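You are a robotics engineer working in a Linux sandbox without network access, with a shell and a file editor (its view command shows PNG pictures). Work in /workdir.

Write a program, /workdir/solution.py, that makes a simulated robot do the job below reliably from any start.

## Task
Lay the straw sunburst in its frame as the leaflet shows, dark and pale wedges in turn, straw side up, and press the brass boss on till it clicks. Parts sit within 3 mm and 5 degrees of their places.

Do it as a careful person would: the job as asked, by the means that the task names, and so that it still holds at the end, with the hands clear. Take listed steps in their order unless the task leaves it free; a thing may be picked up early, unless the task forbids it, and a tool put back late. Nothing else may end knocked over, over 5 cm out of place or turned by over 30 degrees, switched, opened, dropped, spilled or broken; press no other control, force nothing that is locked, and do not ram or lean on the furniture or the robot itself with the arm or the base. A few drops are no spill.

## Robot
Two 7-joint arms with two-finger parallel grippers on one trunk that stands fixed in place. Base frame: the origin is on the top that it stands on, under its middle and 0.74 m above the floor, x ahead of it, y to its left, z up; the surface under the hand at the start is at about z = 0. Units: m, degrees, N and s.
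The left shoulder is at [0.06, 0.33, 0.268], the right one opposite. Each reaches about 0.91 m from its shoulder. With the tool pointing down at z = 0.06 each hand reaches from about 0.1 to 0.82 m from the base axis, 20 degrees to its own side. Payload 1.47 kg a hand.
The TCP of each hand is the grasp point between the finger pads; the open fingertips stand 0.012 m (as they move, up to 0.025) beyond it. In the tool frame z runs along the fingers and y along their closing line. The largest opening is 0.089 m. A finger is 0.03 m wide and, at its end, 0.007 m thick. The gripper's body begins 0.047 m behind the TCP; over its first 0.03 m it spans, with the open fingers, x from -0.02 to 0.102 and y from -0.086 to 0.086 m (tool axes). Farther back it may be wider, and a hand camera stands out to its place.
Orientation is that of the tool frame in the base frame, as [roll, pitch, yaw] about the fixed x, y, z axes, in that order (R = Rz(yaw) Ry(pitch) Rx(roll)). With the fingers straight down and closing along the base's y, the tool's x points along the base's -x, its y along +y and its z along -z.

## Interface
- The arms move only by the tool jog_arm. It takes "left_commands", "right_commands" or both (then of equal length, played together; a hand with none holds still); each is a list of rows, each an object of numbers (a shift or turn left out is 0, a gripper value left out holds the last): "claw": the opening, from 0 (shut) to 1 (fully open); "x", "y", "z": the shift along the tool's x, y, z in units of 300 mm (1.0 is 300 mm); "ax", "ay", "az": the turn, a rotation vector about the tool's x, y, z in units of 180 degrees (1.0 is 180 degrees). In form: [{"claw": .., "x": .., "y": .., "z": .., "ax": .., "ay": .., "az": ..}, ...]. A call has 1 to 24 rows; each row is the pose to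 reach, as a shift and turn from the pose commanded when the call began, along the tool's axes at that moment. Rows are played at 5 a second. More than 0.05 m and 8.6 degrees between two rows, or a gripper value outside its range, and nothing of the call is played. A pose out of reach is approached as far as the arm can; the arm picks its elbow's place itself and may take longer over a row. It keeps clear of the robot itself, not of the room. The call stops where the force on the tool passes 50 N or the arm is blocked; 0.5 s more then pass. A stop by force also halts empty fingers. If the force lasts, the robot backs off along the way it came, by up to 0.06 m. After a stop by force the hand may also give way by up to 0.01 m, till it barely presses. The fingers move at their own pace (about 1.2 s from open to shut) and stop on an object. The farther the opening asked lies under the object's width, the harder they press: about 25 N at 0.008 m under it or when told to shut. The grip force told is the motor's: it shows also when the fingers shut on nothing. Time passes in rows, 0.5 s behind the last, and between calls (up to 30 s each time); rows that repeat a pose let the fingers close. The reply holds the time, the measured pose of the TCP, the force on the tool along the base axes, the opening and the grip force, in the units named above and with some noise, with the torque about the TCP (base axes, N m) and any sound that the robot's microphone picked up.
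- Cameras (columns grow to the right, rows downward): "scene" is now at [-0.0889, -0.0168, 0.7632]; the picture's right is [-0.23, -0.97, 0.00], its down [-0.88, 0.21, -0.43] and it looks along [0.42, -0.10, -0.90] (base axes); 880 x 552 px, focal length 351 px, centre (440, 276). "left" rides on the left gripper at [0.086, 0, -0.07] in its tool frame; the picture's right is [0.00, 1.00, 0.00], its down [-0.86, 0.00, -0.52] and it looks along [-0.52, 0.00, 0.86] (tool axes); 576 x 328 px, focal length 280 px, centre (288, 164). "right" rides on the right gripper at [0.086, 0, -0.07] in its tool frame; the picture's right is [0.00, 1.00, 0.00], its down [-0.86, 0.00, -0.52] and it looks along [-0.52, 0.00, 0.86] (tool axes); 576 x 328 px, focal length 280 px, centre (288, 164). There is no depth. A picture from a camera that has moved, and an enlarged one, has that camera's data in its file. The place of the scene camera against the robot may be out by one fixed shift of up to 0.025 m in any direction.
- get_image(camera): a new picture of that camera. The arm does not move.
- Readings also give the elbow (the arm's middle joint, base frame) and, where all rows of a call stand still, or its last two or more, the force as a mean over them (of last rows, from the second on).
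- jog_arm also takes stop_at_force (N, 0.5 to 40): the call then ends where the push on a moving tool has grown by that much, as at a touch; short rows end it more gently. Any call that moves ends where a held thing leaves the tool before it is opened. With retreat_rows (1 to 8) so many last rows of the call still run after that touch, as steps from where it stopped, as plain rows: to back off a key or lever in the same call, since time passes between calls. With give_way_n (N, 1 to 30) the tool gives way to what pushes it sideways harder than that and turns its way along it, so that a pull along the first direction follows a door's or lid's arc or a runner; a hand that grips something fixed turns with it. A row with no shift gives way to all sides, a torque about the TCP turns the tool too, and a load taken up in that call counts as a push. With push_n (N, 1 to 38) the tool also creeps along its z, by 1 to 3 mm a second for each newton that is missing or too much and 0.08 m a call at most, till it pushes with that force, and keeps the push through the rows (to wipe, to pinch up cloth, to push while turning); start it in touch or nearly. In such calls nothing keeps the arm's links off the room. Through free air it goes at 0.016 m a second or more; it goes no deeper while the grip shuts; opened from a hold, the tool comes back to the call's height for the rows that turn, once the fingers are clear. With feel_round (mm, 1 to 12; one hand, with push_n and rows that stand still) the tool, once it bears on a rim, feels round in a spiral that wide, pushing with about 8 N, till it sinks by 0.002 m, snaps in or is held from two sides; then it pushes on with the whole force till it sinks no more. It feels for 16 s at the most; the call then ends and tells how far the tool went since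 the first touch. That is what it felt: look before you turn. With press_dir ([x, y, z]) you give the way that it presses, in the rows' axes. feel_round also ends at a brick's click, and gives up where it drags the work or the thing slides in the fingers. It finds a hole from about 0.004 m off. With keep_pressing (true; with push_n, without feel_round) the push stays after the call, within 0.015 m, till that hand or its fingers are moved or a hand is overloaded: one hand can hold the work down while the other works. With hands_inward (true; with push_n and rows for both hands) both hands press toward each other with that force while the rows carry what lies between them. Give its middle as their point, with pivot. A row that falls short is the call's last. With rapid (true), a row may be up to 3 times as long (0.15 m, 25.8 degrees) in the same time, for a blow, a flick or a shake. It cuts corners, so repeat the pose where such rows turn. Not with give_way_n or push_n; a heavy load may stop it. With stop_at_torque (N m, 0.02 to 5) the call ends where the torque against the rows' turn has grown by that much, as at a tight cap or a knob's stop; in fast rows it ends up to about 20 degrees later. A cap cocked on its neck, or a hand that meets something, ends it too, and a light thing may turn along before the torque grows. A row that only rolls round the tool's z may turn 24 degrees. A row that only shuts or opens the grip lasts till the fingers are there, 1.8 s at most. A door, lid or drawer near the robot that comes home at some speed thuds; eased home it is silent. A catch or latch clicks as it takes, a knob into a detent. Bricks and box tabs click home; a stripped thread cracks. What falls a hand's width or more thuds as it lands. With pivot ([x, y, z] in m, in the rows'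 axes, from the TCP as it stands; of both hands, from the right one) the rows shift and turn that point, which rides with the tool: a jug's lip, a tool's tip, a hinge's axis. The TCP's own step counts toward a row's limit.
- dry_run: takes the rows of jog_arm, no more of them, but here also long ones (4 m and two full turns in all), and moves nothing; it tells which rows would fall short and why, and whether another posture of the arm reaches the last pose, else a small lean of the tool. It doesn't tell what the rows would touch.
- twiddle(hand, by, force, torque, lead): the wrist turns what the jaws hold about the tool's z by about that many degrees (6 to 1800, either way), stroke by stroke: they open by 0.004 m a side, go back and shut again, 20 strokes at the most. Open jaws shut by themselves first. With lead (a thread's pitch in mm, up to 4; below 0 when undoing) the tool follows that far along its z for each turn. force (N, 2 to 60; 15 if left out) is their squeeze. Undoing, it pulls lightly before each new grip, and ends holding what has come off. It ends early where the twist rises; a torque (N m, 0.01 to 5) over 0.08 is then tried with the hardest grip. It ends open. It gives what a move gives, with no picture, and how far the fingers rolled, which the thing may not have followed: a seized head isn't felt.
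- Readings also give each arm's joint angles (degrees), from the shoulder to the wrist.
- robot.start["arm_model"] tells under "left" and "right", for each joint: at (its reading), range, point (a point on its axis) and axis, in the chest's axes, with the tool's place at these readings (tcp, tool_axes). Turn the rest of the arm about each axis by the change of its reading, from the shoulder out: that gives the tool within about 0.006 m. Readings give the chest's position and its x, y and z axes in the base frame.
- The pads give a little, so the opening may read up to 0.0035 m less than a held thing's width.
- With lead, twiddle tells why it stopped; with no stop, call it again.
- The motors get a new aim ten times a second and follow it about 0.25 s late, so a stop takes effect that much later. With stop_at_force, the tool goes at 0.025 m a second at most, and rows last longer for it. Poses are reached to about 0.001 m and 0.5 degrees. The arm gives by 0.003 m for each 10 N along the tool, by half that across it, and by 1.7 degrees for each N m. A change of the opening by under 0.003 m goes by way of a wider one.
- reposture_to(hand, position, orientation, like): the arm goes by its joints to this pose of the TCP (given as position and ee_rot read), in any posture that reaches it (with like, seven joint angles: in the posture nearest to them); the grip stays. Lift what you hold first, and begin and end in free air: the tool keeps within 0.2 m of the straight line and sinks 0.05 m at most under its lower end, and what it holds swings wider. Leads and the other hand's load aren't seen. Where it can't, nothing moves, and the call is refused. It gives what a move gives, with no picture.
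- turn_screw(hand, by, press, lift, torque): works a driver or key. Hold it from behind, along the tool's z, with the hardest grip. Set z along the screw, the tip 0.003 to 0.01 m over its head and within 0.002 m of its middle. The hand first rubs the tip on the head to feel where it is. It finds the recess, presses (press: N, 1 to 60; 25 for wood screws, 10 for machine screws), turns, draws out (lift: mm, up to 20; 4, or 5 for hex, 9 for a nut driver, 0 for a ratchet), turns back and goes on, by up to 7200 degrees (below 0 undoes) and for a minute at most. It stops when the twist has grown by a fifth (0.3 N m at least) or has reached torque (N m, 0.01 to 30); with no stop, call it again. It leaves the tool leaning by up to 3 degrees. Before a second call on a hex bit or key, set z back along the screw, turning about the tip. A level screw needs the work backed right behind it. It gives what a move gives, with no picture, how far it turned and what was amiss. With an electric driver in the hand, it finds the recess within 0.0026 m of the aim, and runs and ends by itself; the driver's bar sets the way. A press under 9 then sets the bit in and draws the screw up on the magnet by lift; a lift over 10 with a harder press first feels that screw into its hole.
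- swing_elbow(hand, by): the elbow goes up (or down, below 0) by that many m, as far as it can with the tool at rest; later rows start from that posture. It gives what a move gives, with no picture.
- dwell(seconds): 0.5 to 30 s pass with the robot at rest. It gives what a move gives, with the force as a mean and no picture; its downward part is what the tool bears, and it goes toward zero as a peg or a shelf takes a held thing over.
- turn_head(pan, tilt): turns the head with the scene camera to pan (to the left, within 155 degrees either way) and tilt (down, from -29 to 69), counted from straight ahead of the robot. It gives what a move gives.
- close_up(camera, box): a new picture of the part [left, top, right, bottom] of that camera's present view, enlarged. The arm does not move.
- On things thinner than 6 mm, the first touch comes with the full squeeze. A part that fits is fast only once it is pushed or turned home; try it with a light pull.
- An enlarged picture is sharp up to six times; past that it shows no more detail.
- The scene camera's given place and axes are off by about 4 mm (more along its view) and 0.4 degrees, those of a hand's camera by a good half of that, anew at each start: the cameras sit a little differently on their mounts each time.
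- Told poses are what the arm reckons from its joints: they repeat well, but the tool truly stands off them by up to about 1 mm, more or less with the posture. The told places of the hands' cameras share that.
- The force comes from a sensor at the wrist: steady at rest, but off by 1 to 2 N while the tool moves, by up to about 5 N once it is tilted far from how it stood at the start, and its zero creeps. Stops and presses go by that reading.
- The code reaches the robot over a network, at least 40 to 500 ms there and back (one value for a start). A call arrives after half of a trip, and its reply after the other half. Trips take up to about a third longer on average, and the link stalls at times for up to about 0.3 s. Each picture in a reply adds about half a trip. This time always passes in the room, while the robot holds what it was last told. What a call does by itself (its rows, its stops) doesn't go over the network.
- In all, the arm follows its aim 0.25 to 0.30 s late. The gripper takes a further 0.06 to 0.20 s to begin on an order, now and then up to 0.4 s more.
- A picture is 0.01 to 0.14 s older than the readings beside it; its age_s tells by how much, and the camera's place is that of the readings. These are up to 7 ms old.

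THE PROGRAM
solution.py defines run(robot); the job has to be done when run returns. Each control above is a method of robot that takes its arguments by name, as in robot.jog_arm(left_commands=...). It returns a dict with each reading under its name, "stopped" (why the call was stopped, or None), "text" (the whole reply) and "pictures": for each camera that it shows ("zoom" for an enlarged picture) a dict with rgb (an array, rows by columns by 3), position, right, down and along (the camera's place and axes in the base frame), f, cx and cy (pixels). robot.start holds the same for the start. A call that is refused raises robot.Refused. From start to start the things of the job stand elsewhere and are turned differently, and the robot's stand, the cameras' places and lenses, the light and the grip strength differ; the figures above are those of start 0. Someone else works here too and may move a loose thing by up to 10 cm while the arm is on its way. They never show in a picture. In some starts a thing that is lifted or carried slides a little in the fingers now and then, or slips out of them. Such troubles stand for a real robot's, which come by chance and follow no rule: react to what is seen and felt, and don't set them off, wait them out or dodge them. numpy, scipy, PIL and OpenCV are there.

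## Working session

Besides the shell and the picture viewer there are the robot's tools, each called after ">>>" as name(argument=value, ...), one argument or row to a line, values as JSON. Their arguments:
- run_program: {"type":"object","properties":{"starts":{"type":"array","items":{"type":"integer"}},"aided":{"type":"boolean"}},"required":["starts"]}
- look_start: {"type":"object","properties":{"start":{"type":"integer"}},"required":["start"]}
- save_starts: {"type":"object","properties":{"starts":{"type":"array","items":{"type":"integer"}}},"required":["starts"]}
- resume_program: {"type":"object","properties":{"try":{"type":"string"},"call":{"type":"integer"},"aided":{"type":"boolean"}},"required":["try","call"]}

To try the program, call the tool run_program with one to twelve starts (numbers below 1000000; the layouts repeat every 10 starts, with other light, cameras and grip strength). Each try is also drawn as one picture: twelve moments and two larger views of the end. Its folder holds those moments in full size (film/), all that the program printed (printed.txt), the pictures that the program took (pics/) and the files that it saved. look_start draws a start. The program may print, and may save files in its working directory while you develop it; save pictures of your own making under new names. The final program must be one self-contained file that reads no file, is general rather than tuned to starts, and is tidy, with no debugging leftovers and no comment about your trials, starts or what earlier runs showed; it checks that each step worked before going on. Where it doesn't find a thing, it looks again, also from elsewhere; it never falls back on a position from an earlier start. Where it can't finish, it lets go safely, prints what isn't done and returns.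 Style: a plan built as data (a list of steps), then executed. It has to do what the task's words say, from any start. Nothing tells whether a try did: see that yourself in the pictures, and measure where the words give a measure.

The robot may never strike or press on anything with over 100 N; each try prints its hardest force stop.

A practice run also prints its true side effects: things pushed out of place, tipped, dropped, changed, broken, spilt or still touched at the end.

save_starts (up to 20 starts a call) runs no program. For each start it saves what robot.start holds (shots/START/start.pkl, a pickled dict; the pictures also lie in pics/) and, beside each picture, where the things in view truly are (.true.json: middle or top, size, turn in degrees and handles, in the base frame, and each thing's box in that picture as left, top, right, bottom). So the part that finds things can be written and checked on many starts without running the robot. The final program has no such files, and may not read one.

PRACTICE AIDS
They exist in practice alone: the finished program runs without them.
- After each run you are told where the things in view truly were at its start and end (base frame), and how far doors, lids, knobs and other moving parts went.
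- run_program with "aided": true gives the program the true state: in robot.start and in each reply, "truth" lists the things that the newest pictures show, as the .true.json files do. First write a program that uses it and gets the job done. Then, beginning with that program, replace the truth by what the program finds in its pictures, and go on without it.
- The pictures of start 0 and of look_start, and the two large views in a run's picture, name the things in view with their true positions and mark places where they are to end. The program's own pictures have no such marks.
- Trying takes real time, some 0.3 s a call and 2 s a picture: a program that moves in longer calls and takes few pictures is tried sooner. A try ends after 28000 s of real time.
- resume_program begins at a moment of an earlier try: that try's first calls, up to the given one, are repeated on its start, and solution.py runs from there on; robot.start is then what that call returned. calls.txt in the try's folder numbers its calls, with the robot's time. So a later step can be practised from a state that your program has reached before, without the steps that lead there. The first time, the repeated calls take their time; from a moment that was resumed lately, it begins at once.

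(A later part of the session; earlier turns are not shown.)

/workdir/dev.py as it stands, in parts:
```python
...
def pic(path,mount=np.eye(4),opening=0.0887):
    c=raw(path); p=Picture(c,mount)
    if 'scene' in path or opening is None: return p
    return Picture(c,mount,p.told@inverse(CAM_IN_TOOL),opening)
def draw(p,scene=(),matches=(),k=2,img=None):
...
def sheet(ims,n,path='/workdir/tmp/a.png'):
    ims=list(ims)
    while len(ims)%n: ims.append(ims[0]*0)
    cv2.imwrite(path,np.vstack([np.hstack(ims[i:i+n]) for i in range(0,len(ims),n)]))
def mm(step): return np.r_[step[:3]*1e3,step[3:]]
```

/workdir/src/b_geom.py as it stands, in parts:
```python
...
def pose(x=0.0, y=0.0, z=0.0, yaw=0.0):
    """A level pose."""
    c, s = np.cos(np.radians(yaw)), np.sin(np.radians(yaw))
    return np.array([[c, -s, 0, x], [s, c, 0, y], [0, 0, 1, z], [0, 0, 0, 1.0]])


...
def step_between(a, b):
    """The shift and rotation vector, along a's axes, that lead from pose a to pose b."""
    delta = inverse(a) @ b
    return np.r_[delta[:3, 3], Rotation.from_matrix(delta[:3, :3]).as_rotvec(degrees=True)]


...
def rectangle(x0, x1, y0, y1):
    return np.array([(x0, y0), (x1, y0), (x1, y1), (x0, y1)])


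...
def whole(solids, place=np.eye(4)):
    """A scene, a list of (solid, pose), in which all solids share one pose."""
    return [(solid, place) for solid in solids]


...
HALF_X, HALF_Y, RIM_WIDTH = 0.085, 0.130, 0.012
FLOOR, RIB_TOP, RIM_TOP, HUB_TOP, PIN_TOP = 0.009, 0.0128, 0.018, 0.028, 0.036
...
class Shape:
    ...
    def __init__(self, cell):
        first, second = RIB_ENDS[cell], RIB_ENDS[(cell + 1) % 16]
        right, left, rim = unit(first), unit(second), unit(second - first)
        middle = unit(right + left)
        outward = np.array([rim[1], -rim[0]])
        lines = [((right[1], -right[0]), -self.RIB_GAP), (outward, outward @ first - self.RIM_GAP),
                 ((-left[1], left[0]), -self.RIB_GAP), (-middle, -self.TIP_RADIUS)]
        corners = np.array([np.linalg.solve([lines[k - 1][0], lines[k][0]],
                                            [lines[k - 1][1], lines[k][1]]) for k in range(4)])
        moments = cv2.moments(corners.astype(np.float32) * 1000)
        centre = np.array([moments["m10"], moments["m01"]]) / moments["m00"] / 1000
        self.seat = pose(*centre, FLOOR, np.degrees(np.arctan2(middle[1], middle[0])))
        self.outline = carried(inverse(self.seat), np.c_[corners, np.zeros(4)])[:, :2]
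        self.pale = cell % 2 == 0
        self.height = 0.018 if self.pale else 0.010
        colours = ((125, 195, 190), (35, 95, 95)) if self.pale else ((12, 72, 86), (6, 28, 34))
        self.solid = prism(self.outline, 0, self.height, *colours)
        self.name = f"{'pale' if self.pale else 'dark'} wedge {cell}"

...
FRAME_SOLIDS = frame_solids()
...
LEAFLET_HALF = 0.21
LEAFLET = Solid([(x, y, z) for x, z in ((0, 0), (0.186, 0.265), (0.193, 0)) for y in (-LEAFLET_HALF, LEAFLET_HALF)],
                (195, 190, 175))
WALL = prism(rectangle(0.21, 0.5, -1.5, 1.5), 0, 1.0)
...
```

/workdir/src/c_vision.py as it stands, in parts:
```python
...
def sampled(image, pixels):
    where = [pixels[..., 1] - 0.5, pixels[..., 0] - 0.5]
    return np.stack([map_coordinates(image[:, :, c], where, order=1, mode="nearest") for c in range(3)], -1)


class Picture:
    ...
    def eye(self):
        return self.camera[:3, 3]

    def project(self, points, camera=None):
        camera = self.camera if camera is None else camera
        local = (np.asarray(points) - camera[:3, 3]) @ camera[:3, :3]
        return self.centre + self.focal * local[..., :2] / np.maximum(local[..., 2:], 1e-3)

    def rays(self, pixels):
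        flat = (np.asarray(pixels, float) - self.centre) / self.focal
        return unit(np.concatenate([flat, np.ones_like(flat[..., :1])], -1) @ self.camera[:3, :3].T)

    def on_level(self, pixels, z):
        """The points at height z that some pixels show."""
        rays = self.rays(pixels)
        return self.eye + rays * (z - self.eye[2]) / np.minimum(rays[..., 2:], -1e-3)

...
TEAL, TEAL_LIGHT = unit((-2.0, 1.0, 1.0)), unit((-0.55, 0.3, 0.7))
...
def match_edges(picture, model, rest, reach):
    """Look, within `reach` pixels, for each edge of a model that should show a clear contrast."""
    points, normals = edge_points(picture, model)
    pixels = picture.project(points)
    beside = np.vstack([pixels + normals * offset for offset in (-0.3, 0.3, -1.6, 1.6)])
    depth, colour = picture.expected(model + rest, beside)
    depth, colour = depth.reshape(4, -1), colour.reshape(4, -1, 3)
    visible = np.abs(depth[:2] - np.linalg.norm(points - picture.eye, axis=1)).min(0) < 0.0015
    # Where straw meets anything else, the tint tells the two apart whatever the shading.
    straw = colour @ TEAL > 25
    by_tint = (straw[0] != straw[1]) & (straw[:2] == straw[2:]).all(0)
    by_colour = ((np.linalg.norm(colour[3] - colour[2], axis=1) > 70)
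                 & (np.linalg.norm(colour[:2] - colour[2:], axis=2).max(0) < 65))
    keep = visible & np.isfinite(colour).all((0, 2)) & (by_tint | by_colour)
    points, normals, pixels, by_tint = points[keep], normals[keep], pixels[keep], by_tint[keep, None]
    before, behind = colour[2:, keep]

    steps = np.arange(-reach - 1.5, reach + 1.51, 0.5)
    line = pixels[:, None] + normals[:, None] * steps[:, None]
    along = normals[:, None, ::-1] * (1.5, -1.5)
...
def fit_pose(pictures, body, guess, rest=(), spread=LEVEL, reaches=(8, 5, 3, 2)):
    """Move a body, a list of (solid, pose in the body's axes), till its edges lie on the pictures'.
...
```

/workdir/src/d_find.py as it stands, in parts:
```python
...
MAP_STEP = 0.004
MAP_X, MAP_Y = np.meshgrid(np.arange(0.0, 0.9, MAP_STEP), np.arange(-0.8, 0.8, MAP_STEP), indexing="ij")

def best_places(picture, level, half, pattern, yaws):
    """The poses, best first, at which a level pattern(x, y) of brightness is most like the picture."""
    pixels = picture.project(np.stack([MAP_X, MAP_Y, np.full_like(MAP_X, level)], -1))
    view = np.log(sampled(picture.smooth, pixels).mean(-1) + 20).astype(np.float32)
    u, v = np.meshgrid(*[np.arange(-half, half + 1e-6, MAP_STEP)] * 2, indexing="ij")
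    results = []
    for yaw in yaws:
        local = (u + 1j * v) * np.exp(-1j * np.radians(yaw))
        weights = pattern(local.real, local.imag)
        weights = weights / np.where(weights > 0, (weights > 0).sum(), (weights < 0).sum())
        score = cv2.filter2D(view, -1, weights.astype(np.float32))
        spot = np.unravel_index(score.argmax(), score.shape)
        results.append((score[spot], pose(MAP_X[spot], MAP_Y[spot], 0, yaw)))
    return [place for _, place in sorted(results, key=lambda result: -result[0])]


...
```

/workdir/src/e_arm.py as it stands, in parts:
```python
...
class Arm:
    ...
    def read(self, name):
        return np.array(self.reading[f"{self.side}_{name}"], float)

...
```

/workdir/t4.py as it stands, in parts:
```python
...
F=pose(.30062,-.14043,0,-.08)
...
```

View /workdir/tmp/a.png

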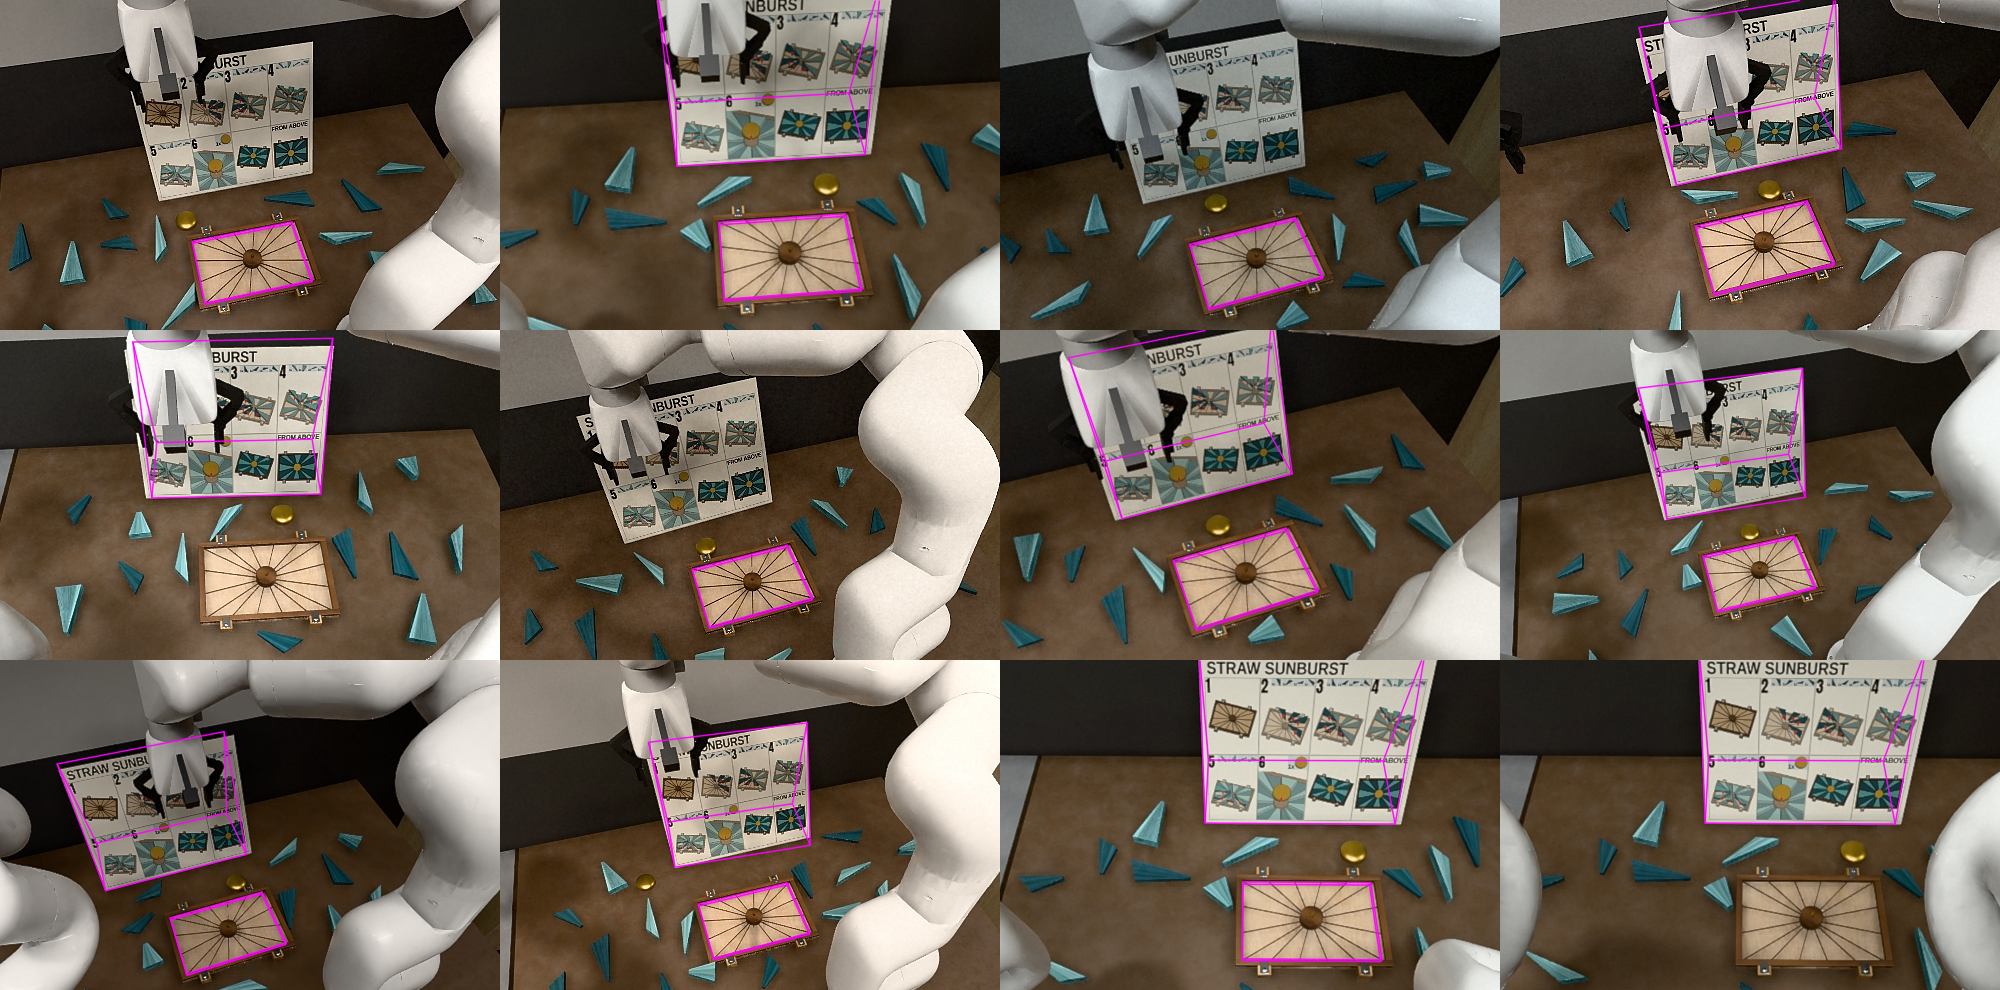

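```bash
cd /workdir; sed -i 's/((12, 72, 86), (6, 28, 34))/((12, 72, 86), (6, 25, 30))/' src/b_geom.py
python - <<'E'
s=open('/workdir/src/c_vision.py').read()
s=s.replace('''    straw = colour @ TEAL > 25
    by_tint = (straw[0] != straw[1]) & (straw[:2] == straw[2:]).all(0)
''','''    tint = colour @ TEAL
    by_tint = (tint[0] * tint[1] < 0) & (tint[:2] * tint[2:] > 0).all(0) & (tint[:2].max(0) > 25)
''')
open('/workdir/src/c_vision.py','w').write(s)
s=open('/workdir/src/d_find.py').read()
a=s.index("def best_places")
s=s[:a]+'''def best_places(picture, level, borders, yaws):
    """The poses, best first, at which a level figure is brighter inside than outside all its borders.

    Each border is a line from one point to another, with the inside on its left.
    """
    pixels = picture.project(np.stack([MAP_X, MAP_Y, np.full_like(MAP_X, level)], -1))
    view = np.log(sampled(picture.smooth, pixels).mean(-1) + 20).astype(np.float32)
    span = np.ceil(np.abs(borders).max() * 1.5 / MAP_STEP)
    u, v = np.meshgrid(*[np.arange(-span, span + 1) * MAP_STEP] * 2, indexing="ij")
    results = []
    for yaw in yaws:
        scores = []
        for (ax, ay), (bx, by) in borders:
            line = complex(bx - ax, by - ay)
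            local = ((u + 1j * v) * np.exp(-1j * np.radians(yaw)) - complex(ax, ay)) * abs(line) / line
            strip = (local.real > 0) & (local.real < abs(line)) & (np.abs(local.imag) < 0.016)
            inner, outer = strip & (local.imag > 0), strip & (local.imag <= 0)
            scores.append(cv2.filter2D(view, -1, np.float32(inner / inner.sum() - outer / outer.sum())))
        score = np.min(scores, axis=0)
        spot = np.unravel_index(score.argmax(), score.shape)
        results.append((score[spot], pose(MAP_X[spot], MAP_Y[spot], 0, yaw)))
    return [place for _, place in sorted(results, key=lambda result: -result[0])]


def find_body(picture, solids, guesses, lift):
    """The best fit from some guesses, or None. The camera's height may be off by `lift`."""
    spread = (0.02, 0.02, lift, 1e-3, 1e-3, 10.0)
    fit = max((fit_pose([picture], whole(solids), guess, spread=spread, reaches=(10, 6, 4, 3, 2))
               for guess in guesses), key=lambda fit: fit.count)
    return fit.place if fit.support > 0.55 and fit.count > 40 else None


def find_frame(picture, lift=1e-6):
    """The empty frame, by its light floor within a dark rim."""
    corners = rectangle(-HALF_X, HALF_X, -HALF_Y, HALF_Y)
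    borders = list(zip(corners, np.roll(corners, -1, axis=0)))
    return find_body(picture, FRAME_SOLIDS, best_places(picture, FLOOR, borders, range(-90, 90, 4))[:3], lift)


def find_leaflet(picture):
    """The leaflet, by its white lower margin on the dark table."""
    corners = [(0.02, LEAFLET_HALF), (0, LEAFLET_HALF), (0, 0), (0, -LEAFLET_HALF), (0.02, -LEAFLET_HALF)]
    borders = list(zip(corners, corners[1:]))
    return find_body(picture, [LEAFLET], best_places(picture, 0.0, borders, range(-42, 43, 3))[:4], 0.002)
'''
open('/workdir/src/d_find.py','w').write(s)
E
python t4.py | head -16
cat > t5.py <<'E'
exec(open('dev.py').read())
ims=[]
for f in [f'shots/{s}/pics/000_scene.png' for s in range(10)]+['runs/011_start1/pics/234_scene.png','runs/010_start1/pics/015_scene.png']:
    p=pic(f); t=time.time(); F=find_frame(p,.03); z=F[2,3]; p.camera=pose(z=-z)@p.camera; F=pose(z=-z)@F; L=find_leaflet(p); t=time.time()-t
    a=fit_pose([p],whole(FRAME_SOLIDS),F) if F is not None else None
    b=fit_pose([p],whole([LEAFLET]),L,spread=(.02,.02,1e-6,1e-3,5,3)) if L is not None else None
    print(f[:12],round(t,1),round(z*1e3,1),F is not None and (mm(step_between(np.eye(4),F))[[0,1,5]],round(a.support,2),a.count),L is not None and (mm(step_between(np.eye(4),L))[[0,1,2,5]],mm(step_between(L,b.place))[[0,1,4]],round(b.support,2),b.count))
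    ims.append(draw(p,([(LEAFLET,L)] if L is not None else [])+(whole(FRAME_SOLIDS[:1],F) if F is not None else []),k=1)[:330,200:700])
sheet(ims,4)
E
python t5.py
```

```text
[ 0.03 -0.02 -0.   -0.    0.    0.  ] [-0.11  1.21 -0.52  0.1  -0.04 -0.13] 0.8692127160230425 4074
--- dark wedge 7
1 [-0.22 -0.22 -0.11 -0.01  0.31  0.17] [0.96, 0.98, 0.51] 81  
2 [-0.77 -0.24 -0.47 -0.05  1.23 -0.05] [0.81, 0.85, 0.5] 92  
4 [ 0.01 -0.18 -0.13 -0.02 -0.19  0.29] [0.78, 0.75, 0.67] 78  [-0.49  0.26  0.62 -0.   -0.    0.02] 0.91 497
5 [-0.49 -0.17 -0.66 -0.03  0.03  0.26] [0.94, 0.94, 0.52] 103  [-0.47  0.35  0.56  0.   -0.    0.07] 0.92 629
6 [-0.62 -0.17 -0.84 -0.03  0.23 -0.04] [0.89, 0.9, 0.6] 97  [-0.38  0.5   0.64  0.01 -0.01  0.05] 0.9 631
seated [ 0.34 -0.03 -0.21  0.16 -0.69 -0.2 ] 1.0 68
seated [ 0.49 -0.07 -0.   -0.   -0.   -0.31] 1.0 59
--- dark wedge 5
1 [ 0.19 -0.11 -0.31  0.03  0.69  0.45] [0.99, 0.99, 0.99] 144  
2 [ 0.22 -0.15 -0.02  0.03  0.86  0.46] [0.59, 0.94, 0.57] 136  
4 [ 3.77 -0.11  0.07  0.01  0.68 -0.1 ] [0.53, 0.52, 0.79] 118  [-0.57  0.47  0.07 -0.   -0.   -0.06] 0.9 234
5 [ 3.96 -0.11  0.11  0.02  0.59 -0.09] [0.53, 0.53, 0.8] 117  [-0.34  0.02 -0.1   0.01 -0.02 -0.03] 0.81 374
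6 [ 3.88 -0.09 -0.01  0.03  0.69 -0.11] [0.5, 0.52, 0.89] 133  [-0.26  0.19 -0.15  0.   -0.01 -0.02] 0.74 350
seated [ 0.16  0.    0.    0.   -0.07 -0.01] 1.0 82
shots/0/pics 1.5 18.2 (array([ 290.11, -136.01,   -0.57]), 0.95, 97) False
shots/1/pics 1.6 18.3 (array([ 306.62, -135.06,   -0.45]), 0.99, 143) (array([ 546.26, -135.37,    1.2 ,   -0.42]), array([-0.04, -0.99, -5.93]), 0.95, 100)
shots/2/pics 1.6 17.9 (array([ 348.59, -192.64,    0.15]), 0.97, 109) False
shots/3/pics 1.6 7.3 (array([ 350.86, -196.44,   -0.26]), 0.98, 127) False
shots/4/pics 1.7 15.5 (array([344.65, -91.51,  -0.3 ]), 0.98, 112) False
shots/5/pics 1.7 19.8 (array([ 356.75, -188.93,    0.26]), 0.98, 94) False
shots/6/pics 1.6 17.1 (array([ 352.19, -192.3 ,    0.16]), 0.97, 142) False
shots/7/pics 1.5 24.6 (array([ 349.36, -186.68,    0.1 ]), 1.0, 91) False
shots/8/pics 1.5 20.5 (array([ 347.88, -140.83,    0.24]), 1.0, 96) False
shots/9/pics 1.5 18.7 (array([ 351.08, -184.9 ,    0.08]), 0.99, 88) False
runs/011_sta 1.6 17.5 (array([ 306.5 , -134.71,   -0.51]), 0.94, 152) (array([ 546.85, -134.52,    0.42,   -0.4 ]), array([-0.18, -1.43, -6.32]), 1.0, 106)
runs/010_sta 1.5 17.2 (array([ 306.71, -134.74,   -0.55]), 0.96, 154) (array([ 547.15, -134.49,    0.44,   -0.4 ]), array([-0.22, -1.48, -6.42]), 1.0, 106)
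```

View /workdir/tmp/a.png

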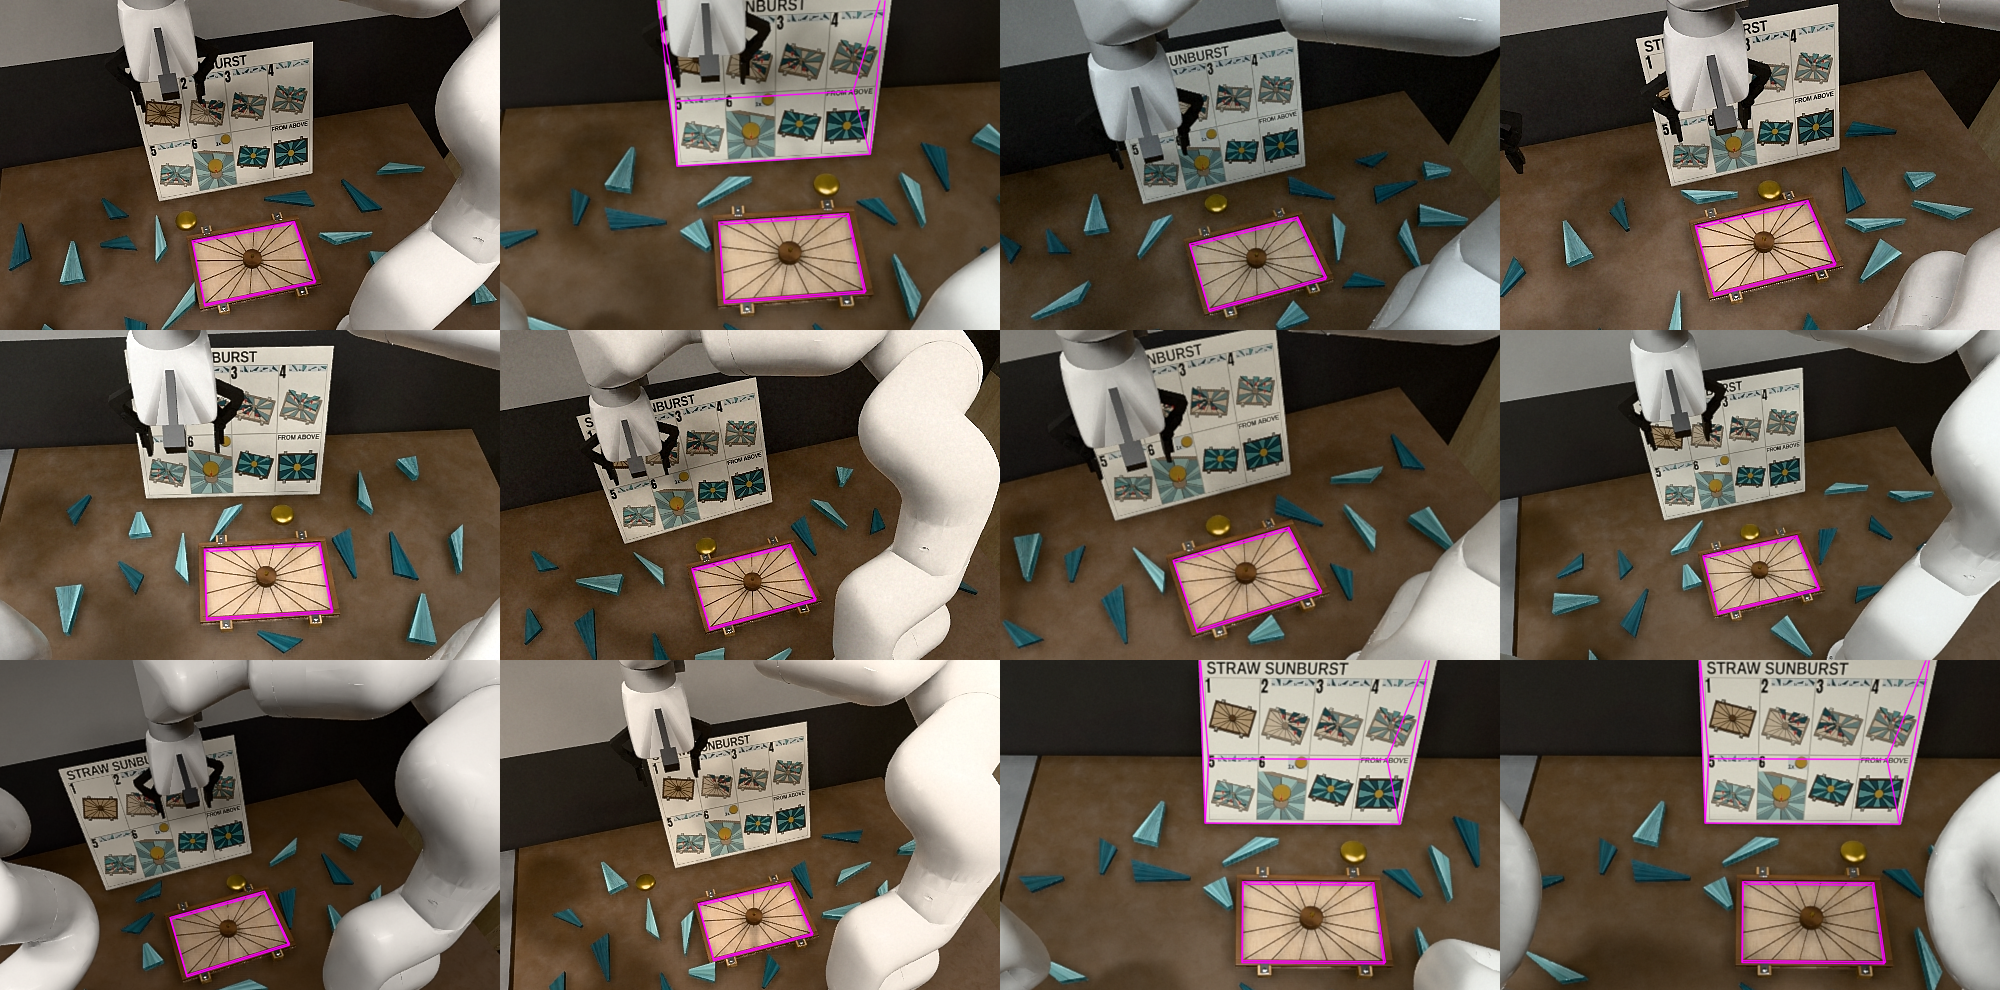

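```bash
cd /workdir; sed -i 's/(0.186, 0.265), (0.193, 0)/(0.147, 0.265), (0.193, 0)/' src/b_geom.py; python t5.py | cut -c1-12,60-200; python - <<'E'
exec(open('/workdir/dev.py').read())
ims=[cv2.imread(f) for f in sorted(glob.glob('/workdir/runs/010_start1/pics/*.png'))[3:] if 'scene' not in f]
sheet(ims,2)
E
```

```text
shots/0/pics0.95, 97) False
shots/1/pics0.99, 143) False
shots/2/pics0.97, 109) False
shots/3/pics.98, 127) False
shots/4/pics8, 112) False
shots/5/pics0.98, 94) False
shots/6/pics0.97, 142) False
shots/7/pics1.0, 91) False
shots/8/pics1.0, 96) False
shots/9/pics0.99, 88) False
runs/011_sta0.94, 152) False
runs/010_sta0.96, 154) False
```

View /workdir/tmp/a.png

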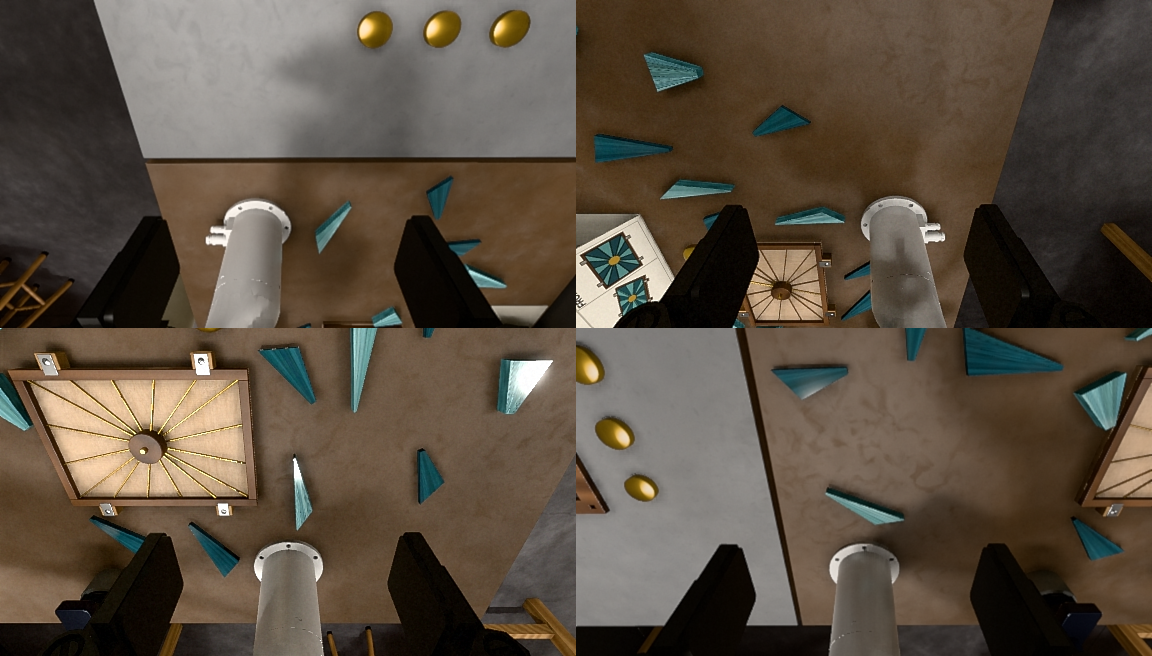

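```bash
cd /workdir; sed -i 's/^                (195, 190, 175))/                side=(195, 190, 175))/' src/b_geom.py; python t5.py | cut -c1-12,60-200; python - <<'E'
exec(open('/workdir/dev.py').read())
fs=[f for f in sorted(glob.glob('/workdir/runs/010_start1/pics/*.png'))[3:] if 'scene' not in f]
a,b=pic(fs[2]),pic(fs[3]); ra,rb=a.rays([72,284]),b.rays([504,288])
t=np.linalg.lstsq(np.c_[ra,-rb],b.eye-a.eye,rcond=None)[0]; print((a.eye+ra*t[0])*1e3,(b.eye+rb*t[1])*1e3)
s=pic('/workdir/runs/011_start1/pics/234_scene.png'); print([s.on_level(np.array(p,float),z)*1e3 for p in ([418,365],[452,365]) for z in (.1,.2,.3)])
E
```

```text
shots/0/pics0.95, 97) (array([ 520.51, -153.21,    0.48,   -0.43]), array([ 0.07,  0.  , -0.21]), 0.87, 110)
shots/1/pics0.99, 143) (array([ 546.26, -136.35,    1.18,   -0.49]), array([-0.01, -0.01,  0.07]), 0.95, 98)
shots/2/pics0.97, 109) (array([ 588.07, -192.29,    0.07,    0.26]), array([ 0.05,  0.1 , -0.39]), 0.79, 105)
shots/3/pics.98, 127) (array([ 567.66, -248.28,    0.1 ,    0.38]), array([-0.02, -0.06,  0.1 ]), 0.88, 110)
shots/4/pics8, 112) (array([586.45, -36.19,   0.88,  -2.22]), array([ 0.04,  0.04, -0.29]), 0.9, 125)
shots/5/pics0.98, 94) (array([ 591.12, -117.57,   -0.89,    3.84]), array([-0.94, -0.27, -0.11]), 0.89, 82)
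shots/6/pics0.97, 142) (array([ 589.56, -178.95,   -0.45,   -0.01]), array([ 0.05,  0.09, -0.29]), 0.71, 95)
shots/7/pics1.0, 91) (array([ 589.52, -186.11,   -0.33,    0.17]), array([ 0.04,  0.02, -0.24]), 0.82, 95)
shots/8/pics1.0, 96) (array([581.48, -75.58,   0.25,   0.33]), array([ 0.11, -0.02, -0.33]), 0.91, 106)
shots/9/pics0.99, 88) (array([ 585.73, -228.11,   -0.65,    0.7 ]), array([ 0.03,  0.01, -0.14]), 0.89, 107)
runs/011_sta0.94, 152) (array([ 545.68, -135.89,    1.62,   -0.49]), array([-0.01,  0.  ,  0.05]), 1.0, 106)
runs/010_sta0.96, 154) (array([ 545.79, -135.94,    1.82,   -0.49]), array([-0.01, -0.  ,  0.02]), 1.0, 106)
[ 67.79   2.73 103.21] [ 65.24   2.77 106.84]
[array([ 85.24,  33.72, 100.  ]), array([ 59.34,  28.64, 200.  ]), array([ 33.44,  23.55, 300.  ]), array([ 85.26, -18.32, 100.  ]), array([ 59.35, -15.56, 200.  ]), array([ 33.45, -12.8 , 300.  ])]
```

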